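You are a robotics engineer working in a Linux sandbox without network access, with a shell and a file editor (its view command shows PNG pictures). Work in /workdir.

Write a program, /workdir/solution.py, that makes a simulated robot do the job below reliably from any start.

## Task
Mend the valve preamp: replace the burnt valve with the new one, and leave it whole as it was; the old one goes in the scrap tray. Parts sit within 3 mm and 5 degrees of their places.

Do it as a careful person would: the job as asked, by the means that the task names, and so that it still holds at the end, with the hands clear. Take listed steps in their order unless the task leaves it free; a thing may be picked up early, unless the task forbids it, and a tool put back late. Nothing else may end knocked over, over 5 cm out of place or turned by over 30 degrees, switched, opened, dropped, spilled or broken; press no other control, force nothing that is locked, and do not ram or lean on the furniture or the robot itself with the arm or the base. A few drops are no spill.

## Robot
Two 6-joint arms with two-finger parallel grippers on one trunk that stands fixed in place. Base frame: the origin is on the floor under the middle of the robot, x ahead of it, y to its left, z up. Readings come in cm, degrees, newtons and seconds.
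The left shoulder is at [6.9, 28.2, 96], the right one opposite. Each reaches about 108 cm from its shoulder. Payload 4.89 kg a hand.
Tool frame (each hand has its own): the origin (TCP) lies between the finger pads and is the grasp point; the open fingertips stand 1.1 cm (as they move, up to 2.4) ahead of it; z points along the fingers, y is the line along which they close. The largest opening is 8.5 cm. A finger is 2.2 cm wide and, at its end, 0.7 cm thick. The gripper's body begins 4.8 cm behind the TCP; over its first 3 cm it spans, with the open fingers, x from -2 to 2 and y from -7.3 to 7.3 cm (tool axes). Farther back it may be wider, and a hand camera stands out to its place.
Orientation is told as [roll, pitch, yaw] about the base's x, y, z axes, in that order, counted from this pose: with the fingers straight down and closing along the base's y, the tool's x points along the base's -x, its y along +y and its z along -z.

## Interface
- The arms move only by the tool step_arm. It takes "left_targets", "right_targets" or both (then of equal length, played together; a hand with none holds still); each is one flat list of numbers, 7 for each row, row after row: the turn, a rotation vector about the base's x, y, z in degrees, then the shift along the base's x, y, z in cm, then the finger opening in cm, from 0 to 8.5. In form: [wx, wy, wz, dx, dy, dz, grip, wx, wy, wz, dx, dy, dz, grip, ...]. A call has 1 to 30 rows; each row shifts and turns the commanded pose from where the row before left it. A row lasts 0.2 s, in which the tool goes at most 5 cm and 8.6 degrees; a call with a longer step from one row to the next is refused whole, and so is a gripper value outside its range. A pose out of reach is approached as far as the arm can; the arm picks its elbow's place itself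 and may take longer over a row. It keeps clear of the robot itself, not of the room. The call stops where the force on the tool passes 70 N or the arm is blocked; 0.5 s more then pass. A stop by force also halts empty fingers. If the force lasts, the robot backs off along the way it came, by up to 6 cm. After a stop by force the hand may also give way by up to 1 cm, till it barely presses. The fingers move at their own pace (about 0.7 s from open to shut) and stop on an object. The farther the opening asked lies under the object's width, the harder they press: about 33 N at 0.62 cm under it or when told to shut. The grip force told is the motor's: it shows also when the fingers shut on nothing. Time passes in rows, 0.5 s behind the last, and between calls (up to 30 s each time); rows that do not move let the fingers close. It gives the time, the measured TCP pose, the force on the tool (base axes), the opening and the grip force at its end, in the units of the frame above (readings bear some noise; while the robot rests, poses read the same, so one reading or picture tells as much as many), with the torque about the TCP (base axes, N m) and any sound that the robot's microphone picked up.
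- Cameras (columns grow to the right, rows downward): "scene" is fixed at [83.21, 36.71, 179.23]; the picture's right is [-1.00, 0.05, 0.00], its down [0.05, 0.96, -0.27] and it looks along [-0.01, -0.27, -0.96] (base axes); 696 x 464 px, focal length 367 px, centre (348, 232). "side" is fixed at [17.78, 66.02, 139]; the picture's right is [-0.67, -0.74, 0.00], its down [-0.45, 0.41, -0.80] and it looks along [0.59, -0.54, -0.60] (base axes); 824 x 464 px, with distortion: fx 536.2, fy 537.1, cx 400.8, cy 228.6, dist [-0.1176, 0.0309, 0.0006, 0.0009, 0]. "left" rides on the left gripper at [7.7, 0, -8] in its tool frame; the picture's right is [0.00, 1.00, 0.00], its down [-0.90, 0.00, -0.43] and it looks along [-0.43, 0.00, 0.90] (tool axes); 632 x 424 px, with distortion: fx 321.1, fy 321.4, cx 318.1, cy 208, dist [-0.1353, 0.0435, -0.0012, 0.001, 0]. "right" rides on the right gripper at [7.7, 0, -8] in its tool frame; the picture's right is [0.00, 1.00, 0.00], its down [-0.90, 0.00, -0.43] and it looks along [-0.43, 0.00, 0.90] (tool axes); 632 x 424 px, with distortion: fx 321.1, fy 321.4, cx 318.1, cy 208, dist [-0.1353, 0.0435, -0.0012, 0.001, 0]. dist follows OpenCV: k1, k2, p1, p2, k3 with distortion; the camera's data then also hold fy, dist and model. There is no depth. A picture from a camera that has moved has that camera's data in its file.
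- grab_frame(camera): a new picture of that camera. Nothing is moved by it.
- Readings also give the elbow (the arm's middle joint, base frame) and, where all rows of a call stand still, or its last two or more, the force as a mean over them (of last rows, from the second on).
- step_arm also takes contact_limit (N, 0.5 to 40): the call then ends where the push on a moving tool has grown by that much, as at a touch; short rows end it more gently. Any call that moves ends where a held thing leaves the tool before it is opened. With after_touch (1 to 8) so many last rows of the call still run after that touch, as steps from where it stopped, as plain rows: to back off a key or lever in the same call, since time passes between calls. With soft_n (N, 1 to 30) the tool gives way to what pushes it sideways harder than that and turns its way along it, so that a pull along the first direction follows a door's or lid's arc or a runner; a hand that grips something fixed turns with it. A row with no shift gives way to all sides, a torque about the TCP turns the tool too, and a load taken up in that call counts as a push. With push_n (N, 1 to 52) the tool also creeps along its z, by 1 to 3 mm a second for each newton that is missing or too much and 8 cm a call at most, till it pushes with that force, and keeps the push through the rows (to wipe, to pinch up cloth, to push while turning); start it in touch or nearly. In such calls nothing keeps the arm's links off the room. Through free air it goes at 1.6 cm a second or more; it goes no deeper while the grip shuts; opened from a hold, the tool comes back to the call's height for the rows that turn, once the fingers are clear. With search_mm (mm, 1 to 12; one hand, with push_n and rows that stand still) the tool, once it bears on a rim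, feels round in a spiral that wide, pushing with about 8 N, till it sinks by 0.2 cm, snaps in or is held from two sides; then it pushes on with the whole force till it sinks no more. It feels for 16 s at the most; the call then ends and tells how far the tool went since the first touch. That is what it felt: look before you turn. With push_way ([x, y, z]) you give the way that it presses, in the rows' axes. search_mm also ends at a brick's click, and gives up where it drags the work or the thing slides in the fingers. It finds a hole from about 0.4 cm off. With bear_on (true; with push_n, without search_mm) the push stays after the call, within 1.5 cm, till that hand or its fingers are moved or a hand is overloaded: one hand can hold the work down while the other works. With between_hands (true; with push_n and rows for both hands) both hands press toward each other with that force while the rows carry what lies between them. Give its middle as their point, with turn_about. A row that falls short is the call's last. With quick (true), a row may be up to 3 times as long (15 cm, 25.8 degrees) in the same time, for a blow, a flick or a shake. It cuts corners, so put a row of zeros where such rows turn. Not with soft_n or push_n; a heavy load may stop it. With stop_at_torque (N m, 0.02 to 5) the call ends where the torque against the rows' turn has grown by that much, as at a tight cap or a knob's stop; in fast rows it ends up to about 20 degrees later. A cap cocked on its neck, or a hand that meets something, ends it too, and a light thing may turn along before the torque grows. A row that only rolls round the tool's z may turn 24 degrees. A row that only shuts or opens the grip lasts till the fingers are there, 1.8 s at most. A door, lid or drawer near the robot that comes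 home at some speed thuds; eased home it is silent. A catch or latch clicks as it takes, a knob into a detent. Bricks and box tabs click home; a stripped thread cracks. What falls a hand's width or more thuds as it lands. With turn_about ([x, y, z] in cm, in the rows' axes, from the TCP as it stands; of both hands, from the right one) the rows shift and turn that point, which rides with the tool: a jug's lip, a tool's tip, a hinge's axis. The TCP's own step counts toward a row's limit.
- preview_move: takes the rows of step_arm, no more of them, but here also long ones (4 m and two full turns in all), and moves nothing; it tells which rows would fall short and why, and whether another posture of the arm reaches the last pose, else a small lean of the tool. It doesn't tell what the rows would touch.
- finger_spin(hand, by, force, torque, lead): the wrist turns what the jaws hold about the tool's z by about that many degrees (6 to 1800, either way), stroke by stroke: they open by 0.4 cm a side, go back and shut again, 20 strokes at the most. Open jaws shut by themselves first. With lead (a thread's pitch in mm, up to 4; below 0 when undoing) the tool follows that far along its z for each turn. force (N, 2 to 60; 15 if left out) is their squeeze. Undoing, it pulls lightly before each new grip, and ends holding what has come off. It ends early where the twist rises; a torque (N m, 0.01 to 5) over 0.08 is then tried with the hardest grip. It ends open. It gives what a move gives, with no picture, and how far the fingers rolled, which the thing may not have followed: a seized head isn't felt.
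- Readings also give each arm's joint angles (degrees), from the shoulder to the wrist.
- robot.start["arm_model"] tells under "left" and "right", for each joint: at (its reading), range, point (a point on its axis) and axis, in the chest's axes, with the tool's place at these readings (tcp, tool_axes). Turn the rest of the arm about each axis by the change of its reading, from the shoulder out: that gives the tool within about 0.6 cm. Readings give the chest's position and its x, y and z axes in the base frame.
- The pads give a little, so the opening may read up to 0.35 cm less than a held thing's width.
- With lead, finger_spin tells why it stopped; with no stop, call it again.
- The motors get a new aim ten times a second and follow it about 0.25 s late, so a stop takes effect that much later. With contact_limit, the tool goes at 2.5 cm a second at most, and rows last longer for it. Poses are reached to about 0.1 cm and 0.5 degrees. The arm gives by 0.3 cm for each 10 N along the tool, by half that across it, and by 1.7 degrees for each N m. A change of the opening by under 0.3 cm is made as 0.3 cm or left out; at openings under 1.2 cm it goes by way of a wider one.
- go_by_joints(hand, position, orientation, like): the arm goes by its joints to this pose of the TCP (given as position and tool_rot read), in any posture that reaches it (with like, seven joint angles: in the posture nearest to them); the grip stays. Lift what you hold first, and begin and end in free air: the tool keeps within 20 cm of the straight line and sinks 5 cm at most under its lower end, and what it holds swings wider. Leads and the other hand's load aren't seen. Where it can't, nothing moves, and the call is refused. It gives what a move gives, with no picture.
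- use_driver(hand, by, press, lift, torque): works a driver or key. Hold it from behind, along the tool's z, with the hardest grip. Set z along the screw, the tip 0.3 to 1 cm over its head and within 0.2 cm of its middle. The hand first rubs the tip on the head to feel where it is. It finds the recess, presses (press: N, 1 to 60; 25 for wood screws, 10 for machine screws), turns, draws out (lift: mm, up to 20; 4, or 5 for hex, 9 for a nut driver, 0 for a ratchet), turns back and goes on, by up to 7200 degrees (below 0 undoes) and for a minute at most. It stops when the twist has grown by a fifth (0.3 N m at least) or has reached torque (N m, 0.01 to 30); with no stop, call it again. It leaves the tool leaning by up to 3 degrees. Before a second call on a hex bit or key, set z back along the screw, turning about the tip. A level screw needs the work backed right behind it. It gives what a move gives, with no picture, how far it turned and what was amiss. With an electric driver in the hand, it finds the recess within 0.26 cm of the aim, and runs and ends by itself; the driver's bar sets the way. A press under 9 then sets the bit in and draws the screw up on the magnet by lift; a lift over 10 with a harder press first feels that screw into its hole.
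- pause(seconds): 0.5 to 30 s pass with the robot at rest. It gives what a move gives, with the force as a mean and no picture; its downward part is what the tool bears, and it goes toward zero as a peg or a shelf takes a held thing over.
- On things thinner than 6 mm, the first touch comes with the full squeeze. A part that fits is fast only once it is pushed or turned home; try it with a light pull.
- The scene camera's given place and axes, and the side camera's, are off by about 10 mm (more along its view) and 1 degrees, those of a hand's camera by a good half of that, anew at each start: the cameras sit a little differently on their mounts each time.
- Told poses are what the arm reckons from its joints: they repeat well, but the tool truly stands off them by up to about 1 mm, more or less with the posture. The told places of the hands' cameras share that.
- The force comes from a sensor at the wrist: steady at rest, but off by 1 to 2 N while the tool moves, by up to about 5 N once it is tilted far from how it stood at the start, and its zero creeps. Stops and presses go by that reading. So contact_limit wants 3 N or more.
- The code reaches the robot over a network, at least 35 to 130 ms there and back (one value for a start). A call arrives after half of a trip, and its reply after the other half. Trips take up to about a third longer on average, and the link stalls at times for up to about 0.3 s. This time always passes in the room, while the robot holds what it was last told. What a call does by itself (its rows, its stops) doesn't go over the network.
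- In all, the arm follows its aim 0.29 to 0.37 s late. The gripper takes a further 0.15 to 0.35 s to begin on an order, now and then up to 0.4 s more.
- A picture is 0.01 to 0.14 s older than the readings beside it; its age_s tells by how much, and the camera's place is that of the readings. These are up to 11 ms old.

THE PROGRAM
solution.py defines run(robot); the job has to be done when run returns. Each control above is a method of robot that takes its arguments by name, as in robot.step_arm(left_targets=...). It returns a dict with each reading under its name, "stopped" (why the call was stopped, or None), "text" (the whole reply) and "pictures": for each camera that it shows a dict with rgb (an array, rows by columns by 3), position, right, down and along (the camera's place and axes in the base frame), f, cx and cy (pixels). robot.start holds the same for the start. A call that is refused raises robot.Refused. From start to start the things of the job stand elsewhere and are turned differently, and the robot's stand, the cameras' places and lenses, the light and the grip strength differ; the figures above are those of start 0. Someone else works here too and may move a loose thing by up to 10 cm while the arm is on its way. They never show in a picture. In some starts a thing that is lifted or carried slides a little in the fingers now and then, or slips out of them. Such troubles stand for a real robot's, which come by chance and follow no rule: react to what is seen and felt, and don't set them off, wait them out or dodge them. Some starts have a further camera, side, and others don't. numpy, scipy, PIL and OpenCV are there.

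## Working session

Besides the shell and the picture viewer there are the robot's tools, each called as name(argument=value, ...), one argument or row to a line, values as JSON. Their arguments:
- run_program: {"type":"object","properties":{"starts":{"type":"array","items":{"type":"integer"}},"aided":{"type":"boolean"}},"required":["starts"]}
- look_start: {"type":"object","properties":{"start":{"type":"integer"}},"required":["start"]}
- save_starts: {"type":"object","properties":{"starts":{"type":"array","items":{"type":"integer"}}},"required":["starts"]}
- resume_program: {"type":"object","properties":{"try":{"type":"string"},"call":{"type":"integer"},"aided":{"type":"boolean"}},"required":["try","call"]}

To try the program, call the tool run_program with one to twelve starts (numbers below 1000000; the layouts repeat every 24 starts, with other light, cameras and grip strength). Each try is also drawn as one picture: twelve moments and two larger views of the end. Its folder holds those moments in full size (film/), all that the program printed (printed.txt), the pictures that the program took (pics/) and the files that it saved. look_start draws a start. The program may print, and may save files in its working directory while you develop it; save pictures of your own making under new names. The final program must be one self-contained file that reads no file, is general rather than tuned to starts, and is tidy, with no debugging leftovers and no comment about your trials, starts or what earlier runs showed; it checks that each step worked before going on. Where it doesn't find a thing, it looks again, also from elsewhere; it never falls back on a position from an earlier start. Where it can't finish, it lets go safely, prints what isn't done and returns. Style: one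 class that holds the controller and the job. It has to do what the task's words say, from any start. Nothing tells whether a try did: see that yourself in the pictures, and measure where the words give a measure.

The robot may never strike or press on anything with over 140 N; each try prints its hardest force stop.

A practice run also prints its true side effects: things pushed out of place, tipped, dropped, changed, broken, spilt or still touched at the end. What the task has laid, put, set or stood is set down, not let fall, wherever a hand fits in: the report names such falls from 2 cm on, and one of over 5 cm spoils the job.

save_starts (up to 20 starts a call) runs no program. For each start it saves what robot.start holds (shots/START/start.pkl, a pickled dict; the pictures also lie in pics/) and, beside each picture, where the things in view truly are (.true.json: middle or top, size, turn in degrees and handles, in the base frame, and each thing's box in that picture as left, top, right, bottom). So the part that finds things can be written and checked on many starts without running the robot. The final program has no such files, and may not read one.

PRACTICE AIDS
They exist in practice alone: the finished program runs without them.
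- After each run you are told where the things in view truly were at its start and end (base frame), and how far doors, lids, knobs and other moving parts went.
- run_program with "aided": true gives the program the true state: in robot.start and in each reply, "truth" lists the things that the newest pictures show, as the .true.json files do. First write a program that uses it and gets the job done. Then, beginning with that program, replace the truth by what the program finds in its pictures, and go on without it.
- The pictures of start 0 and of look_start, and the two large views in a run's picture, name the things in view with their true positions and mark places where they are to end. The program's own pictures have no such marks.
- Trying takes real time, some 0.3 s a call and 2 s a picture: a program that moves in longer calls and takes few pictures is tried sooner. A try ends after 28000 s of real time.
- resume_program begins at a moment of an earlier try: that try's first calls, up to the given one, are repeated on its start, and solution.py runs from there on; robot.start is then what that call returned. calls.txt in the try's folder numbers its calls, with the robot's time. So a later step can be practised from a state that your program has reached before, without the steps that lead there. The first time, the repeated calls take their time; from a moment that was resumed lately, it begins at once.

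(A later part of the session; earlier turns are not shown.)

View /workdir/v/a.png

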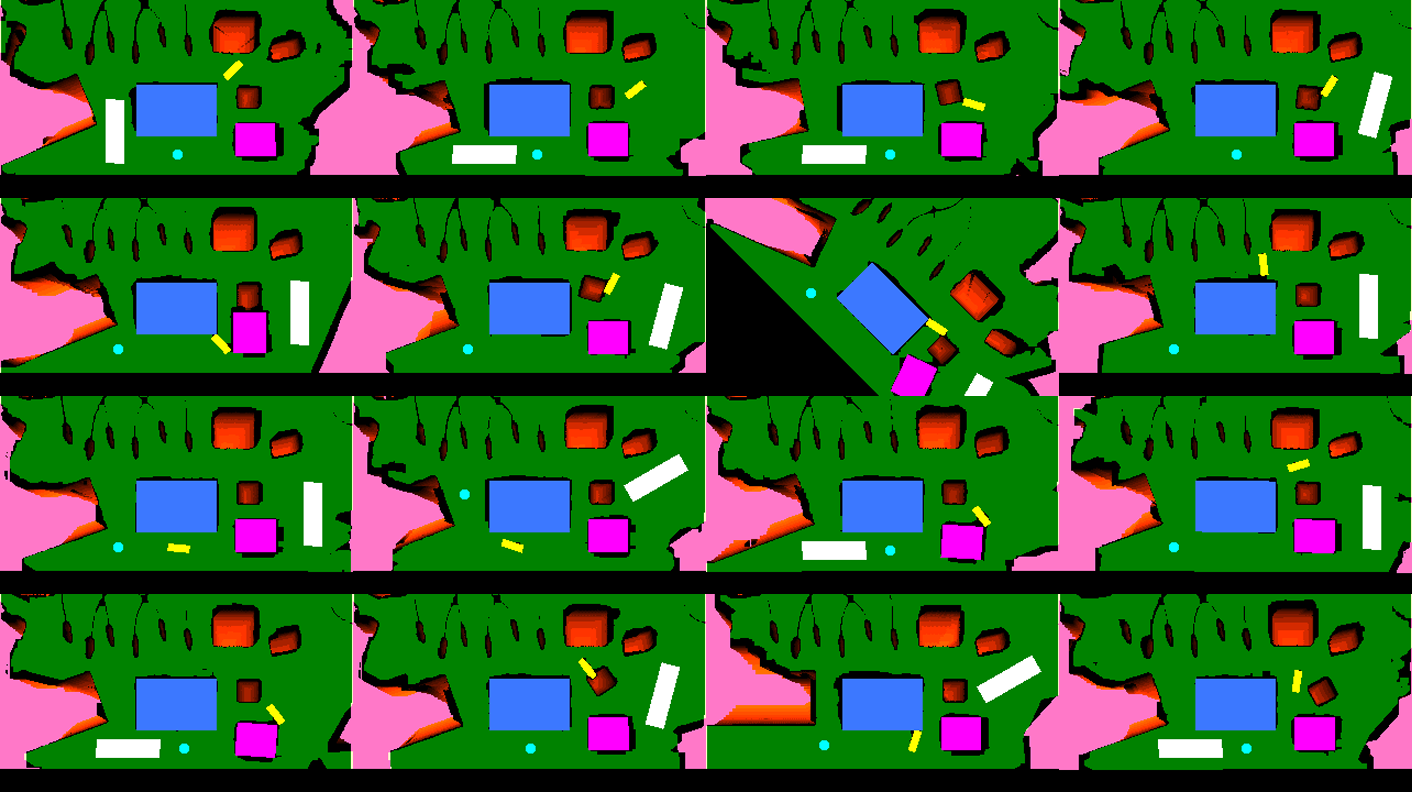

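```bash
cd /workdir && wc -l src/*.py dev.py && cat src/00_head.py src/10_arm.py
```

```text
  267 src/00_head.py
  246 src/10_arm.py
  100 src/20_cam.py
  135 src/25_fit.py
  116 src/30_survey.py
   80 src/35_map.py
  161 src/40_find.py
  137 src/50_plan.py
  286 src/60_hand.py
   65 dev.py
 1593 total
"""Mend the valve preamp: take off cage and shield, swap the burnt valve, put both back.

Lengths are in cm, angles in degrees, poses are 4 x 4 matrices in the base frame.
A part's own frame has its origin in the middle of its foot and its z toward its top.
"""
from contextlib import suppress
from itertools import compress, product
from types import SimpleNamespace

import cv2
import numpy as np
from scipy import ndimage
from scipy.optimize import least_squares
from scipy.spatial.transform import Rotation

HANDS = ("left", "right")
X, Y, Z = np.eye(3)
TOOL_DOWN = np.diag([-1.0, 1.0, -1.0])
OPEN = 8.5
JOINT_STEP = np.array([2.2, 2.2, 4, 7, 7, 7.5])     # about one row's worth of each joint
HOVER = 6.0                 # how far over a grasp the hand stops to look
TRIES = 8
HARDEST_PUSH = 36.0
MATCH = 0.33                # an outline that scores less in close views is not the part's

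USUAL_DESK_HEIGHT = 71.0    # only a first guess: the height is measured
MAP_STEP = 0.3
MAP_LEVELS = np.array([0.3, 0.7, 1.1, 1.5, 2, 2.6, 3.3, 4.2, 5.3, 6.6, 8, 10, 12, 14, 16, 18, 21])
TALLEST = MAP_LEVELS[-1]    # what has not been seen counts as this high

# The preamp's frame lies on the desk under its middle; x runs from its front to its back.
DECK = np.array([13.9, 21.9, 4.8])
SOCKETS = np.array([[-3.0, y, DECK[2]] for y in (-4.8, 0.0, 4.8)])
SOCKET_RADIUS, SOCKET_HEIGHT = 1.15, 0.9
SOCKET_DEPTH = 0.55         # how far the pins drop in before they have to be pushed
VALVE_SEAT = 0.2            # height of a seated valve's pin tips over the deck
CAGE = np.array([5.2, 17.4, 7.8])
CAGE_BARS = np.arange(-7.8, 6.7, 1.2)
SHIELD = np.array([2.9, 2.9, 6.6])
SHIELD_BORE = 0.81
VALVE = np.array([2.1, 2.1, 6.0])
TRAY = np.array([9.0, 11.0, 2.6])
TRAY_FLOOR = 0.4


def unit(v):
    v = np.asarray(v, float)
    return v / np.maximum(np.linalg.norm(v, axis=-1, keepdims=True), 1e-9)


def turn(axis, degrees):
    """Rotation matrices about an axis."""
    return Rotation.from_rotvec(unit(axis) * np.radians(degrees)[..., None]).as_matrix()


def frame(position=(0, 0, 0), axes=np.eye(3)):
    position, axes = np.asarray(position, float), np.asarray(axes, float)
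    pose = np.zeros(np.broadcast_shapes(position.shape[:-1], axes.shape[:-2]) + (4, 4))
    pose[..., :3, :3], pose[..., :3, 3], pose[..., 3, 3] = axes, position, 1
    return pose


def carry(pose, points):
    """Points of a frame (or of several frames), told in the frame around it."""
    return np.asarray(points, float) @ np.swapaxes(pose[..., :3, :3], -1, -2) + (
        pose[..., None, :3, 3] if pose.ndim > 2 else pose[:3, 3])


CAMERA = frame((7.71, 0, -8.07), turn(Y, -25.5) @ turn(Z, 90))    # a hand's camera in its tool frame


def shifted(pose, shift):
    return frame(shift) @ pose


def nudged(pose, change):
    """The pose after a small shift and turn in its own axes."""
    return pose @ frame(change[:3], Rotation.from_rotvec(change[3:], degrees=True).as_matrix())


def heading(v):
    return np.degrees(np.arctan2(v[..., 1], v[..., 0]))


def is_lying(pose):
    return abs(pose[2, 2]) < 0.7


def outline_at(thing, pose):
    return thing.lying_outline if is_lying(pose) else thing.outline


def angle_between(a, b):
    return np.degrees(np.arccos(np.clip(np.sum(unit(a) * unit(b), axis=-1), -1, 1)))


def box(pose, size, middle=None):
    """A box that stands on the pose's origin, unless its middle is given."""
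    middle = (0, 0, size[2] / 2) if middle is None else middle
    return SimpleNamespace(pose=pose @ frame(middle), half=np.array(size) / 2, round=False)


def cylinder(pose, radius, length):
    return SimpleNamespace(pose=pose @ frame((0, 0, length / 2)),
                           half=np.array([radius, radius, length / 2]), round=True)


def distance_to(solid, points):
    """Signed distance of points from a box or cylinder."""
    x, y, z = np.moveaxis(np.abs((points - solid.pose[:3, 3]) @ solid.pose[:3, :3]), -1, 0)
    if solid.round:
        gaps = np.hypot(x, y) - solid.half[0], z - solid.half[2]
    else:
        gaps = x - solid.half[0], y - solid.half[1], z - solid.half[2]
    return np.sqrt(sum(np.maximum(g, 0) ** 2 for g in gaps)) + np.minimum(np.maximum.reduce(gaps), 0)


def hides(solid, points, eye):
    """Whether a solid, taken as a slightly smaller box, stands between points and an eye."""
    start, end = ((at - solid.pose[:3, 3]) @ solid.pose[:3, :3] for at in (points, eye))
    near, far = ((side * (solid.half - 0.2) - start) / (end - start + 1e-9) for side in (-1, 1))
    return np.maximum(np.minimum(near, far).max(axis=-1), 0) < np.maximum(near, far).min(axis=-1)


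def facing(poses, point):
    """Poses of a round thing, spun about its axis till x looks toward a point."""
    axis = poses[..., :3, 2]
    side = unit(np.cross(axis, point - poses[..., :3, 3]))
    return frame(poses[..., :3, 3], np.stack([np.cross(side, axis), side, axis], -1))


# An outline has a row for each of its points: place, direction, outward, and the radius by which
# a rounded edge bulges from that place.

def edge(a, b, outward=Z, rounding=0.0, step=0.4):
    a, b = np.asarray(a, float), np.asarray(b, float)
    count = max(2, int(np.linalg.norm(b - a) / step))
    return np.array([[*(a + (i + 0.5) / count * (b - a)), *unit(b - a), *outward, rounding] for i in range(count)])


def arc(middle, radius, count, span=360):
    """A level circle, or the part of it that faces +x."""
    spokes = turn(Z, ((np.arange(count) + 0.5) / count - 0.5) * span) @ X
    return np.hstack([middle + radius * spokes, np.cross(Z, spokes), spokes, np.zeros((count, 1))])


def rectangle(middle, size, rounding=0.0, step=0.4):
    """The edges round the top of a box, without its corners."""
    half = np.array([size[0] / 2 - rounding, size[1] / 2 - rounding, 0])
    corners = [middle + half * (x, y, 0) - rounding * Z for x, y in ((1, 1), (-1, 1), (-1, -1), (1, -1))]
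    return np.vstack([edge(a + 0.08 * (b - a), b - 0.08 * (b - a), unit(np.cross(b - a, Z)) + Z, rounding, step)
                      for a, b in zip(corners, corners[1:] + corners[:1])])


def flanks(low, high, radius, step):
    """The two sides of a cylinder that is seen from +x."""
    return np.vstack([edge(low * Z, high * Z, side * Y, radius, step) for side in (-1, 1)])


def dome(height, radius):
    spokes = turn(X, np.linspace(-100, 100, 11)) @ Z
    return np.hstack([np.tile(height * Z, (11, 1)), np.cross(X, spokes), spokes, np.full((11, 1), radius)])


def clear_valve_outline():
    """Pins, two mica discs with the plate between them, and the silvered dome."""
    return np.vstack([flanks(0.15, 1.3, 0.58, 0.28), arc(1.78 * Z, 0.88, 9, 190), flanks(2.2, 3.3, 0.62, 0.36),
                      arc(3.85 * Z, 0.88, 9, 190), arc(4.41 * Z, 0.97, 7, 150), dome(4.79, 1.02)])


def burnt_valve_outline():
    """Pins, and glass too dark to see through."""
    pins = [edge((0.4, y, 0.1), (0.4, y, 0.6), step=0.18) for y in (-0.59, -0.09, 0.09, 0.59)]
    return np.vstack(pins + [arc(0.76 * Z, 0.92, 7, 170), flanks(0.9, 4.4, 0.96, 0.45), arc(4.37 * Z, 0.96, 5, 140),
                             dome(4.75, 0.98)])


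def shield_outline():
    top, radius = SHIELD[2] * Z, SHIELD[0] / 2
    return np.vstack([arc(top, radius, 18), arc(top, SHIELD_BORE, 16), flanks(0.3, 6.3, radius, 0.9),
                      arc(0 * Z, radius, 8, 170)])


def lying_shield_outline():
    """Seen from its side, the ring at its top would match any straight edge, so little of it is used."""
    top, radius = SHIELD[2] * Z, SHIELD[0] / 2
    return np.vstack([arc(top, radius, 7, 150), arc(top, SHIELD_BORE, 6), flanks(0.2, 6.4, radius, 0.44),
                      arc(0 * Z, radius, 7, 150)])


def cage_outline():
    """The frame and bars of the top, and the upright corners."""
    x, y, top = CAGE * (0.5, 0.5, 1) - (0.01, 0.02, 0.07)
    bars = np.concatenate([CAGE_BARS - 0.15, CAGE_BARS + 0.15])
    return np.vstack([rectangle(top * Z, (2 * (x - inset), 2 * (y - inset)), step=0.9) for inset in (0, 0.26)]
                     + [edge((0.5 - x, at, top), (x - 0.5, at, top), step=1.3) for at in bars]
                     + [edge((i * x, j * y, 0.5), (i * x, j * y, top - 0.5), step=1.3)
                        for i, j in product((-1, 1), repeat=2)])


def lying_cage_outline():
    """The frame and the bars all round."""
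    x, y, top = CAGE * (0.5, 0.5, 1) - (0.01, 0.02, 0.07)
    hoop = [(-x, 0.3), (-x, top), (x, top), (x, 0.3)]
    return np.vstack([rectangle(level * Z, (2 * x, 2 * y), step=0.9) for level in (0, top)]
                     + [edge((a, at, low), (b, at, high), step=2.4) for (a, low), (b, high) in zip(hoop, hoop[1:])
                        for at in (-y, y, *CAGE_BARS - 0.15, *CAGE_BARS + 0.15)])


def tray_outline():
    return np.vstack([rectangle(TRAY[2] * Z, TRAY - inset, step=0.7) for inset in (0.1, 0.7)])


def preamp_outline(shielded):
    """The edges that show sharply from all sides: deck, panel, shields, choke and capacitor."""
    return np.vstack([rectangle(DECK[2] * Z, DECK, 0.1), edge((-7, -10, 0.67), (-7, 10, 0.67), step=0.7),
                      rectangle((4.65, -2.04, 8.29), (3.15, 3.84)), arc((4.56, -7.81, 9.32), 1.28, 24)]
                     + [arc(socket + SHIELD[2] * Z, radius, 24)
                        for socket, radius in product(shielded, (1.47, SHIELD_BORE))])


def preamp_solids(pose, opened=None):
    """The chassis and what stays on it: all shields, but for that of an opened socket."""
    deck = pose @ frame(DECK[2] * Z)
    return ([box(pose, DECK), box(deck @ frame((4.5, 5.5, 0)), (3.7, 6.1, 5.0)),
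             box(deck @ frame((4.65, -2.04, 0)), (3.2, 3.9, 3.5)), cylinder(deck @ frame((4.56, -7.81, 0)), 1.3, 4.55)]
            + [box(deck @ frame((-3, y, 0)), (4.5, 0.7, 1.3)) for y in (-7.9, 7.9)]
            + [cylinder(pose @ frame(at), *((SOCKET_RADIUS, SOCKET_HEIGHT) if i == opened else (SHIELD[0] / 2, SHIELD[2])))
               for i, at in enumerate(SOCKETS)])


class ValveJob:
    """The controller of both arms and the job that it does."""

    def __init__(self, robot):
        self.robot = robot
        self.reply = robot.start
        self.arms = {hand: self.measure_arm(hand) for hand in HANDS}
        self.opening = {hand: OPEN for hand in HANDS}
        self.mount = {camera: np.zeros(6) for camera in HANDS + ("scene",)}
        self.hold = None
        self.heard = ""
        self.failed = []
        self.views = []
        self.desk = USUAL_DESK_HEIGHT
        self.amp = None
        self.socket = None
        self.fixed = []
        self.map = None
        self.cage = self.make_part("cage", CAGE, cage_outline(), lift=8.2, loose=1.1, press=4.3)
        self.shield = self.make_part("shield", SHIELD, shield_outline(), lift=7.8, loose=0.25, press=1.6)
        self.burnt = self.make_part("burnt valve", VALVE, burnt_valve_outline(), lift=3.0, lies=True)
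        self.new = self.make_part("new valve", VALVE, clear_valve_outline(), lift=2.5, loose=0.1, press=0.0, lies=True)
        self.tray = self.make_part("scrap tray", TRAY, tray_outline())
        self.cage.lying_outline, self.shield.lying_outline = lying_cage_outline(), lying_shield_outline()
        self.parts = self.cage, self.shield, self.burnt, self.new, self.tray

    @staticmethod
    def make_part(name, size, outline, lift=0.0, loose=0.0, press=0.0, lies=False):
        """A loose thing.

        lift: how far over its seat it is clear of all; loose: how high it rests there before it is pushed home;
        press: the opening with which the fingertips push on its top; lies: whether it is laid down, not stood.
        Its pose is None while it is in a hand or lost, and then last tells where it was."""
        return SimpleNamespace(name=name, size=size, outline=outline, lying_outline=outline, round=size[0] == size[1],
                               lift=lift, loose=loose, press=press, lies=lies,
                               pose=None, last=None, seat=None, seated=False, askew=False)

    # ------------------------------------------------------------------ kinematics

    def measure_arm(self, hand):
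        """The link lengths and joint senses of one arm, from the robot's own model."""
        model = self.robot.start["arm_model"][hand]
        point, axis = np.array(model["point"]), np.array(model["axis"])
        across = axis[1]

        def in_plane(a, b):
            return np.linalg.norm(np.cross(point[b] - point[a], across))

        return SimpleNamespace(
            base=point[0] + self.robot.start["chest position"], sense=np.sign(axis[0][2]),
            upper=in_plane(1, 3), fore=in_plane(3, 4), side=(point[5] - point[0]) @ across,
            wrist=np.linalg.norm(np.cross(point[6] - point[5], axis[6])),
            tool=np.linalg.norm(np.cross(model["tcp"] - point[5], axis[5])))

    def joints_for(self, hand, poses):
        """Joint angles for tool poses, and how many degrees each stays inside the easy range."""
        arm = self.arms[hand]
        tool_x, tool_z = poses[..., :3, 0], poses[..., :3, 2]
        wrist = poses[..., :3, 3] - arm.tool * tool_z - arm.base
        radius = np.maximum(np.hypot(wrist[..., 0], wrist[..., 1]), 20)
        swing = np.radians(heading(wrist)) - np.arcsin(arm.side / radius)
        out = np.stack([np.cos(swing), np.sin(swing), 0 * swing], -1)
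        across = np.cross(Z, out)
        lean = np.arcsin(np.clip(np.sum(tool_z * across, -1), -1, 1))
        pitch = np.arctan2(-np.sum(tool_z * out, -1), -tool_z[..., 2])
        link = np.cos(pitch)[..., None] * out - np.sin(pitch)[..., None] * Z
        end = wrist - arm.wrist * link
        far, high = np.sum(end * out, -1), end[..., 2]
        stretch = (far ** 2 + high ** 2 - arm.upper ** 2 - arm.fore ** 2) / (2 * arm.upper * arm.fore)
        elbow = np.arccos(np.clip(stretch, -1, 1))
        shoulder = np.arctan2(far, high) - np.arctan2(arm.fore * np.sin(elbow),
                                                      arm.upper + arm.fore * np.cos(elbow))
        spin = np.arctan2(np.sum(np.cross(-link, tool_x) * tool_z, -1), np.sum(-link * tool_x, -1))
        joints = np.degrees(np.stack([swing, shoulder, elbow, pitch, lean, spin], -1))
        bend = joints[..., 1] + joints[..., 2] - joints[..., 3]
        room = np.minimum.reduce([
            joints[..., 2] - 12, 150 - joints[..., 2], 100 - joints[..., 1], bend - 35, 225 - bend,
            72 - np.abs(joints[..., 4]), 171 - np.abs(joints[..., 5])])
        return joints, room

    def arm_at(self, hand, joints):
        """The tool pose, and the points from elbow to wrist, for joint angles."""
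        arm = self.arms[hand]
        swing, shoulder, elbow, pitch, lean, spin = np.moveaxis(np.radians(joints)[..., None], -2, 0)
        out = np.cos(swing) * X + np.sin(swing) * Y
        across = np.cross(Z, out)

        def along(angle):
            return np.sin(angle) * out + np.cos(angle) * Z

        bend = arm.base + arm.upper * along(shoulder)
        end = bend + arm.fore * along(shoulder + elbow)
        link = along(pitch + np.pi / 2)
        wrist = end + arm.side * across + arm.wrist * link
        tool_z = np.sin(lean) * across - np.cos(lean) * along(pitch)
        tool_x = -np.cos(spin) * link - np.sin(spin) * np.cross(tool_z, link)
        pose = frame(wrist + arm.tool * tool_z, np.stack([tool_x, np.cross(tool_z, tool_x), tool_z], -1))
        return pose, np.stack([bend, end, end + arm.side * across, wrist], -2)

    def tool(self, hand):
        angles = Rotation.from_euler("xyz", self.reply[hand + "_tool_rot"], degrees=True)
        return frame(self.reply[hand + "_position"], angles.as_matrix() @ TOOL_DOWN)

    def force(self, hand):
        return np.array(self.reply[hand + "_wrist_force"], float)

    def width(self, hand):
        return self.reply[hand + "_width"]

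    # ------------------------------------------------------------------ clearance

    @staticmethod
    def fingertip(opening):
        """How far the fingertips stand ahead of the TCP: they swing on links."""
        return np.sqrt(5.749 ** 2 - (opening / 2 - 0.57) ** 2) - 3.33

    def hand_balls(self, opening):
        """Balls (x, y, z, radius) in the tool frame that fill the gripper and its camera."""
        tip, pad = self.fingertip(opening), opening / 2
        finger = [(x, pad + y, tip - 0.1 - back, 0.1) for x, y, back in
                  product((-1, 0, 1), (0.1, 0.6), (0, 0.9, 1.8, 2.7, 3.5))]
        finger += [(x, pad + 1.0, tip - back, 0.3) for x, back in product((-0.4, 0.4), (1.0, 2.0, 3.0))]
        finger += [(x, pad + 0.8, tip - 4.4, 0.8) for x in (-1.15, 0, 1.15)]
        for share, x in product((0, 0.33, 0.67, 1), (-0.8, 0.8)):
            knuckle = np.array([x, pad + 2.5, tip - 5.1, 0.8])
            finger.append(knuckle + share * (np.array([x, 6.2, tip - 10.0, 0.8]) - knuckle))
        body = [(0, y, z, 2.0) for y, z in ((-1, -6.8), (1, -6.8), (-2.6, -8.5), (2.6, -8.5))]
        body += [(0, 0, z, 4.1) for z in (-12.6, -16, -20)]
        body += [(8.2, y, -10, 2.2) for y in (-0.8, 0.8)] + [(5.5, 0, -11.8, 1.2)]
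        body += [(-4.2, y, z, 1.6) for y, z in product((-0.7, 0.7), (-9.6, -11.3))]
        return np.vstack([finger, np.array(finger) * (1, -1, 1, 1), body])

    def arm_balls(self, hand, poses, opening, load=()):
        """Middles and radii of the balls that fill arm, hand and load at each of the tool poses."""
        balls = np.vstack([self.hand_balls(opening), *load])
        chain = self.arm_at(hand, self.joints_for(hand, poses)[0])[1]
        links = [chain[:, i] + share * (chain[:, i + 1] - chain[:, i])
                 for i, shares in enumerate(((0, 0.3, 0.5, 0.7, 0.85), (-0.25, 0, 0.5), (-0.2, 0, 0.5, 1)))
                 for share in shares]
        return (np.concatenate([carry(poses, balls[:, :3]), np.stack(links, 1)], 1),
                np.concatenate([balls[:, 3], np.full(len(links), 5.2)]))

    @staticmethod
    def shape(part, pose=None):
        pose = part.pose if pose is None else pose
        return cylinder(pose, part.size[0] / 2, part.size[2]) if part.round else box(pose, part.size)

    def solids(self, without=()):
        """The shapes of the preamp and of the parts that stand or lie somewhere."""
        solids = list(self.fixed)
        for part in self.parts:
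            if part.pose is None or any(part is other for other in without):
                continue
            if part is self.tray:
                solids += [box(part.pose @ frame(side * (TRAY / 2 - 0.25) * axis), np.where(axis, 0.5, TRAY))
                           for side, axis in product((-1, 1), (X, Y))] + [box(part.pose, (*TRAY[:2], TRAY_FLOOR))]
            else:
                solids.append(self.shape(part))
        return solids

    def gaps(self, points, without=()):
        """Distance of points from the nearest thing that stands on the desk."""
        return np.minimum.reduce([self.clutter_distance(points)]
                                 + [distance_to(solid, points) for solid in self.solids(without)])

    def clearance(self, hand, poses, opening, without=(), load=()):
        """For each tool pose, the least gap between arm, hand or load and what is on the desk."""
        points, radii = self.arm_balls(hand, poses, opening, load)
        return np.minimum(self.gaps(points, without) - radii, 4 * (points[..., 2] - radii - self.desk)).min(axis=1)

    def between_arms(self, hand, poses):
        """For each tool pose, the gap to the other arm as it stands."""
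        other = HANDS[hand == "left"]
        (ours, radii), (theirs, their_radii) = (self.arm_balls(name, at, OPEN)
                                                for name, at in ((hand, poses), (other, self.tool(other)[None])))
        apart = np.linalg.norm(ours[:, radii > 0.5, None] - theirs[0, their_radii > 0.5], axis=-1)
        return (apart - radii[radii > 0.5, None] - their_radii[their_radii > 0.5]).min(axis=(1, 2))

    @staticmethod
    def body(part):
        """Middles of balls of about a centimetre's radius that fill a part."""
        ticks = [np.linspace(1.05 - size / 2, size / 2 - 1.05, int(np.ceil(size / 2.1))) for size in part.size]
        return np.array(list(product(*ticks))) + part.size[2] / 2 * Z

    def load(self, hand):
        """Balls in the tool frame that fill what the hand holds."""
        if self.hold is None or self.hold.hand != hand:
            return ()
        return [(*middle, 1.2) for middle in carry(np.linalg.inv(self.hold.pose), self.body(self.hold.part))]

    # ------------------------------------------------------------------ motion

    def take_in(self, reply):
        self.reply = reply
        self.heard += "".join(line for line in reply["text"].splitlines() if line.startswith("heard"))
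        if self.hold is not None and self.width(self.hold.hand) < self.hold.width - 0.6:
            self.lose_hold()
            raise RuntimeError("it slipped out of the fingers")

    def send(self, hand, rows, **options):
        """Play rows of (turn, shift) with the hand's present opening; False if they were cut short."""
        for first in range(0, len(rows), 30):
            flat = [float(v) for row in rows[first:first + 30] for v in (*row, self.opening[hand])]
            self.take_in(self.robot.step_arm(**{hand + "_targets": flat}, **options))
            if self.reply["stopped"]:
                return False
        return True

    def follow(self, hand, poses, pace=4.0, **options):
        """Move the tool through poses, in straight lines from each to the next."""
        rows, last = [], self.tool(hand)
        for pose in poses:
            twist = Rotation.from_matrix(pose[:3, :3] @ last[:3, :3].T).as_rotvec(degrees=True)
            shift = pose[:3, 3] - last[:3, 3]
            count = max(1, int(np.ceil(max(np.linalg.norm(twist) / 8.2, np.linalg.norm(shift) / pace))))
            rows += [np.concatenate([twist, shift]) / count] * count
            last = pose
        return self.send(hand, rows, **options)

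    def set_opening(self, hand, opening):
        if opening != self.opening[hand]:
            self.opening[hand] = float(opening)
            self.send(hand, [np.zeros(6)])

    def rise(self, hand, height, pace=3.0):
        return self.follow(hand, [shifted(self.tool(hand), height * Z)], pace)

    def lower(self, hand, height, limit, way=Z):
        """Go down along a line to a height, or till something is met twice at the same place; the height reached."""
        for _ in range(6):
            before = self.tool(hand)
            if self.follow(hand, [shifted(before, (height - before[2, 3]) * way / way[2])], 0.25, contact_limit=limit):
                break
            if before[2, 3] - self.tool(hand)[2, 3] < 0.08:
                break
        return self.tool(hand)[2, 3]

    def leg(self, hand, start, end):
        """Tool poses from one set of joint angles to another, three for each row."""
        return self.arm_at(hand, np.linspace(start, end, 1 + 3 * int(np.ceil(np.linalg.norm((end - start) / JOINT_STEP)))))[0]

    def climb(self, hand, pose, level):
        """Tool poses up to a level: straight up as far as the arm reaches, then on by the shoulder alone."""
        poses = shifted(pose, np.arange(0, max(level - pose[2, 3], 0) + 1, 1.2)[:, None] * Z)
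        joints, room = self.joints_for(hand, poses)
        last = np.cumprod(room[1:] > 0).sum()
        beyond = self.leg(hand, joints[last], joints[last] - (0, len(poses) - 1 - last, 0, 0, 0, 0))
        return np.concatenate([poses[:last + 1], beyond[1:]])

    def route(self, hand, goal):
        """Tool poses of a free way to the goal: up as far as need be, across evenly in the joints, and down.

        On the way across, the load has room to slide down in the fingers."""
        ends, width, load = (self.tool(hand), goal), self.width(hand), self.load(hand)
        for need, level in product((1.5, 0.5), np.arange(min(end[2, 3] for end in ends), self.desk + 52, 2.5)):
            up, down = (self.climb(hand, end, level) for end in ends)
            across = self.leg(hand, *self.joints_for(hand, np.stack([up[-1], down[-1]]))[0])
            gaps = [self.clearance(hand, poses, width, load=load) for poses in (up, down, across)]
            sag = self.clearance(hand, shifted(across, -2 * Z), width, load=load) if load and len(across) > 4 else gaps[2]
            if (min(gaps[2].min(), sag.min()) > need and all(gap.min() > min(need, gap[0] - 0.2) for gap in gaps[:2])
                    and self.between_arms(hand, across).min() > 3):
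                return [*up[:0:-3][::-1], *across[3::3], *down[::-1][3:-1:3], goal]
        return None

    def travel(self, hand, goal):
        """Go to a pose in free air; the other arm stands aside first."""
        self.stand_aside(HANDS[hand == "left"])
        self.go_round(hand, goal)

    def go_round(self, hand, goal):
        for _ in range(2):
            poses = self.route(hand, goal)
            if poses is None:
                raise RuntimeError(f"there is no free way for the {hand} arm")
            if self.follow(hand, poses):
                return
        raise RuntimeError(f"the {hand} arm was stopped on its way: {self.reply['stopped']}")

    def stand_aside(self, hand):
        rest = self.arm_at(hand, np.array([-22 * self.arms[hand].sense, 2, 90, 0, 0, 0], float))[0]
        if np.linalg.norm(rest[:3, 3] - self.tool(hand)[:3, 3]) > 2:
            self.go_round(hand, rest)
```

```bash
cd /workdir && cat src/20_cam.py src/25_fit.py
```

```text
    # ------------------------------------------------------------------ pictures

    def snap(self, camera):
        self.take_in(self.robot.pause(seconds=0.6))
        picture = self.robot.grab_frame(camera=camera)["pictures"][camera]
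        return self.view_of(camera, picture)

    def view_of(self, camera, picture):
        axes = np.stack([picture["right"], picture["down"], picture["along"]], -1)
        told = frame(picture["position"], Rotation.from_matrix(axes).as_matrix())
        return SimpleNamespace(
            camera=camera, rgb=np.asarray(picture["rgb"], np.float32), told=told,
            focal=np.array([picture["f"], picture.get("fy", picture["f"])]),
            middle=np.array([picture["cx"], picture["cy"]]) - 0.5,
            dist=np.array(picture.get("dist", np.zeros(5)), float),
            tool=told @ np.linalg.inv(CAMERA) if camera in HANDS else None,
            opening=self.width(camera) if camera in HANDS else None)

    def eye(self, view):
        return nudged(view.told, self.mount[view.camera])

    def project(self, view, points, eye=None):
        """Pixels of points; those behind or far beside the camera land outside the picture."""
        eye = self.eye(view) if eye is None else eye
        local = (points - eye[:3, 3]) @ eye[:3, :3]
        x, y = np.moveaxis(np.clip(local[..., :2] / np.maximum(local[..., 2:], 1e-3), -2, 2), -1, 0)
        k1, k2, p1, p2, _ = view.dist
        r2 = x * x + y * y
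        scale = 1 + k1 * r2 + k2 * r2 * r2
        return view.middle + view.focal * np.stack([x * scale + 2 * p1 * x * y + p2 * (r2 + 2 * x * x),
                                                    y * scale + 2 * p2 * x * y + p1 * (r2 + 2 * y * y)], -1)

    @staticmethod
    def sample(image, pixels):
        """An image's values at pixels of any shape; nothing (zero) outside it."""
        flat = pixels.reshape(-1, 2).astype(np.float32)
        padded = np.resize(flat, (len(flat) // 512 + 1, 512, 2))
        values = cv2.remap(image, padded, None, cv2.INTER_LINEAR).reshape((-1,) + image.shape[2:])
        return values[:len(flat)].reshape(pixels.shape[:-1] + image.shape[2:])

    @staticmethod
    def ground(middle, reach, step, height):
        """A square grid of points at one height."""
        ticks = np.arange(-reach, reach + step / 2, step)
        return np.stack(np.meshgrid(middle[0] + ticks, middle[1] + ticks, [height], indexing="ij"), -1)[:, :, 0]

    def viewpoint(self, hand, target, distance, sight, spin=None):
        """A free tool pose from which the hand's camera sees the target, about along the line of sight."""
        leans = [np.eye(3)] + [turn(turn(Z, way) @ X, tilt) for tilt, way in
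                               product(range(10, 70, 10), range(0, 360, 30))]
        axes = (np.array(leans)[:, None] @ turn(Z, np.arange(0, 360, 15)) @ TOOL_DOWN).reshape(-1, 3, 3)
        rays = axes @ unit([-0.36, 0, 0.93])
        poses = frame(target - distance * rays - axes @ CAMERA[:3, 3], axes)
        joints, room = self.joints_for(hand, poses)
        wish = self.joints_for(hand, self.tool(hand))[0][5] if spin is None else spin
        cost = (angle_between(rays, sight) + 0.15 * angle_between(axes[..., 2], -Z)
                + (0.06 if spin is None else 0.4) * np.abs(joints[:, 5] - wish))
        order = [i for i in np.argsort(cost) if room[i] > 3]
        for first in range(0, len(order), 50):
            batch = poses[order[first:first + 50]]
            free = self.clearance(hand, batch, OPEN, load=self.load(hand)) > 2
            if free.any():
                return batch[np.argmax(free)]
        return None

    def look(self, hand, target, distance, sight=-Z, spin=None):
        for extra in (0, 4, 9, 15):
            pose = self.viewpoint(hand, np.asarray(target), distance + extra, sight, spin)
            if pose is not None:
                self.travel(hand, pose)
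                if self.hold is None:
                    self.set_opening(hand, OPEN)
                return self.snap(hand)
        raise RuntimeError(f"the {hand} hand has no view of {np.round(target)}")

    # ------------------------------------------------------------------ finding the preamp

    def spot_preamp(self, view):
        """The preamp's rough pose from one picture, by its cool-coloured deck and three bright rings."""
        step, red, blue = 0.5, view.rgb[..., 0], view.rgb[..., 2]
        cool = np.clip((np.log((blue + 8) / (red + 8)) + 0.26) / 0.22, 0, 1)
        bright = np.log(view.rgb.mean(axis=2) + 8)
        deck_grid = self.ground((70, 0), 70, step, self.desk + DECK[2])
        deck = self.sample(cool, self.project(view, deck_grid))
        tops = self.sample(bright, self.project(view, deck_grid + SHIELD[2] * Z))
        tops = np.clip(tops - cv2.GaussianBlur(tops, (0, 0), 5), -0.5, 0.5)
        patch, best = self.ground((0, 0), 17, step, 0)[..., :2], (-np.inf, None)
        for yaw in range(-180, 180, 4):
            local = patch @ turn(Z, yaw)[:2, :2]
            outside = np.max(np.abs(local) - DECK[:2] / 2, axis=-1)
            rim, around = (outside < 0) & (outside > -1.6), (outside > 1.5) & (outside < 4)
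            apart = np.min(np.linalg.norm(local[:, :, None] - SOCKETS[:, :2], axis=-1), axis=-1)
            ring, between = (apart > 0.7) & (apart < 1.5), (apart > 1.9) & (apart < 2.7)
            score = (cv2.filter2D(deck, -1, rim / rim.sum() - around / around.sum())
                     + ndimage.maximum_filter(cv2.filter2D(tops, -1, ring / ring.sum() - between / between.sum()), 3))
            if score.max() > best[0]:
                cell = np.unravel_index(np.argmax(score), score.shape)
                best = score.max(), frame(deck_grid[cell] - DECK[2] * Z, turn(Z, yaw))
        return best

    # ------------------------------------------------------------------ matching outlines

    def uncovered(self, view):
        """The pixels that the camera's own fingers and palm leave free."""
        free = np.zeros(view.rgb.shape[:2], np.uint8)
        free[3:-3, 3:-3] = 1
        if view.tool is not None:
            tip, pad = self.fingertip(view.opening), view.opening / 2
            for side, block in product((-1, 1), (((-1.1, 1.1), (pad, pad + 1.4), (tip, tip - 4)),
                                                 ((-2, 2.1), (pad - 0.1, pad + 3.4), (tip - 3.9, tip - 6.5)),
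                                                 ((-2, 2.1), (0, pad + 1), (-4.6, -7)))):
                corners = carry(view.tool, np.array(list(product(*block))) * (1, side, 1))
                cv2.fillConvexPoly(free, cv2.convexHull(self.project(view, corners).round().astype(np.int32)), 0)
        return cv2.erode(free, np.ones((3, 3))).astype(np.float32)

    def in_sight(self, view, points, solids=()):
        seen = self.sample(self.uncovered(view), self.project(view, points)) > 0.99
        for solid in solids:
            seen[seen] = ~hides(solid, points[seen], self.eye(view)[:3, 3])
        return seen

    @staticmethod
    def tones(rgb):
        """Brightness and hue on a scale where grain is even; a change of hue counts for more."""
        root = np.sqrt(rgb + 4)
        grey = root.mean(axis=-1, keepdims=True)
        return np.concatenate([grey, 1.7 * (root - grey)], axis=-1)

    def edge_field(self, view, blur):
        """For each pixel the direction of its edge, as a vector of twice the angle and a length up to one."""
        tone = cv2.GaussianBlur(self.tones(view.rgb), (0, 0), 0.9) * np.float32([1, 0.6, 0.6, 0.6])
        dx, dy = (cv2.Sobel(tone, -1, *order) / 8 for order in ((1, 0), (0, 1)))
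        field = np.dstack([np.sum(dx * dx - dy * dy, axis=-1), np.sum(2 * dx * dy, axis=-1)])
        field *= (self.uncovered(view) / (np.sum(dx * dx + dy * dy, axis=-1) + 0.05))[..., None]
        return cv2.GaussianBlur(field, (0, 0), blur)

    def scores(self, views, part, poses, slack):
        """How well the part's outline runs along the pictures' edges at each pose, give or take slack cm."""
        outline = outline_at(part, poses[0]).T.astype(np.float32)
        points, along = outline[:3] + outline[9:] * outline[6:9], outline[3:6]
        total, count = np.zeros(len(poses)), np.zeros(len(poses))
        for view in views:
            eye, middles = self.eye(view), carry(poses, [part.size[2] / 2 * Z])[:, 0]
            seen = np.flatnonzero(self.in_sight(view, middles))
            if len(seen) == 0:
                continue
            scale = view.focal[0] / np.median(np.linalg.norm(middles[seen] - eye[:3, 3], axis=1))
            field = self.edge_field(view, max(0.5, slack * scale))
            for chunk in np.array_split(seen, 1 + len(seen) // 800):
                local = np.linalg.inv(eye) @ (facing(poses[chunk], eye[:3, 3]) if part.round else poses[chunk])
                axes, origin = (local[:, :3, i].astype(np.float32).swapaxes(0, 1) for i in (slice(3), slice(3, 4)))
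                (x, y, z), (u, v, w) = axes @ points + origin, axes @ along
                x, y = x / z, y / z
                u, v, spread = u - x * w, v - y * w, np.minimum(x * x + y * y, 4)
                spread = 1 + spread * (float(view.dist[0]) + float(view.dist[1]) * spread)
                columns, rows = (float(f) * spread * at + float(c) for f, at, c in zip(view.focal, (x, y), view.middle))
                found = cv2.remap(field, columns, rows, cv2.INTER_LINEAR)
                total[chunk] += np.mean((found[..., 0] * (v * v - u * u) - found[..., 1] * 2 * u * v)
                                        / (u * u + v * v + 1e-6), axis=1)
            count[seen] += 1
        return total / np.maximum(count, len(views) / 2)

    def contour(self, view, outline, pose):
        """Where an outline's points lie for this camera, and their directions."""
        points = carry(pose, outline[:, :3])
        along, outward = outline[:, 3:6] @ pose[:3, :3].T, outline[:, 6:9] @ pose[:3, :3].T
        across = unit(np.cross(along, points - self.eye(view)[:3, 3]))
        across *= np.where(np.sum(across * outward, axis=1) < 0, -1, 1)[:, None]
        return points + outline[:, 9:] * across, along

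    def best_slide(self, view, pixels, normal, slide):
        """The shift in the picture that lays most of an outline on edges."""
        tone = cv2.GaussianBlur(self.tones(view.rgb), (0, 0), 1.2)
        shifts = self.ground((0, 0), slide, max(1.0, slide / 20), 0)[..., :2].reshape(-1, 1, 2)
        change = self.sample(tone, pixels + shifts + 1.5 * normal) - self.sample(tone, pixels + shifts - 1.5 * normal)
        return shifts[np.argmax(np.minimum(np.linalg.norm(change, axis=-1), 1.0).sum(axis=1))]

    def match_edges(self, view, points, along, slide, reach):
        """For each point: the nearest strong edge across its line, that line's normal, the edge's weight."""
        pixels = self.project(view, points)
        ahead = unit(self.project(view, points + 0.01 * along) - pixels)
        normal = ahead[:, ::-1] * (1, -1)
        if slide:
            pixels = pixels + self.best_slide(view, pixels, normal, slide)
        steps = np.arange(-reach - 1, reach + 1.01, 0.5)
        comb = (pixels[:, None, None] + steps[:, None, None] * normal[:, None, None]
                + np.arange(-2, 3)[:, None] * ahead[:, None, None])
        tone = self.tones(self.sample(view.rgb, comb).mean(axis=2))
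        strength, steps = np.linalg.norm(tone[:, 2:] - tone[:, :-2], axis=-1), steps[1:-1]
        peaks = (strength[:, 1:-1] >= strength[:, :-2]) & (strength[:, 1:-1] >= strength[:, 2:])
        merit = peaks * np.sqrt(strength[:, 1:-1]) * np.exp(-0.5 * (steps[1:-1] / (0.8 * reach)) ** 2)
        best, row = np.argmax(merit, axis=1) + 1, np.arange(len(points))
        before, at, after = (strength[row, best + i] for i in (-1, 0, 1))
        offset = steps[best] + 0.25 * (after - before) / np.maximum(2 * at - before - after, 1e-6)
        weight = np.clip((at - 0.12) / 0.5, 0, 1) * peaks.any(axis=1)
        return pixels + np.clip(offset, -reach, reach)[:, None] * normal, normal, weight

    def fit(self, views, thing, pose, free, rounds, solids=(), fingers=(), axes=np.eye(3)):
        """Move a thing till its outline lies on edges in the views; with matched fingers, the cameras too.

        free tells how far it may be off along and about the axes. Each round tells how many pixels
        the whole outline may slide, and how far each point then looks for its edge.
        Gives the pose and the share of the outline that found an edge."""
        free, pivot = np.asarray(free, float), frame(carry(pose, thing.size[2] / 2 * Z), axes)
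        loose, within, change, share = np.flatnonzero(free), np.linalg.inv(pivot) @ pose, np.zeros(6), 0.0
        cameras = HANDS if fingers else ()
        for slide, reach in rounds:
            matches = list(fingers)
            for view in views:
                turned = facing(pose, self.eye(view)[:3, 3]) if thing.round else pose
                points, along = self.contour(view, outline_at(thing, pose), turned)
                seen = self.in_sight(view, points, solids)
                if seen.any():
                    matches.append((view, True, carry(np.linalg.inv(pose), points[seen]),
                                    *self.match_edges(view, points[seen], along[seen], slide, reach)))
            if not matches:
                return pose, 0.0

            def misfit(values):
                change[loose] = values[:len(loose)]
                self.mount.update(zip(cameras, values[len(loose):].reshape(-1, 6).copy()))
                moved = nudged(pivot, change) @ within
                return np.concatenate(
                    [weight * np.sum((self.project(view, carry(moved, at) if moves else at) - found) * normal, axis=1)
                     for view, moves, at, found, normal, weight in matches]
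                    + [0.3 * change[loose] / free[loose]] + [0.3 * self.mount[camera] for camera in cameras])

            guess = np.concatenate([change[loose]] + [self.mount[camera] for camera in cameras])
            result = least_squares(misfit, guess, loss="cauchy", f_scale=0.15 + 0.15 * reach + 0.1 * slide, max_nfev=15)
            weights = np.concatenate([match[-1] for match in matches])
            errors = np.abs(misfit(result.x)[:len(weights)])
            share = np.mean((weights > 0.3) & (errors < weights))
            pose = nudged(pivot, change) @ within
        return pose, share
```

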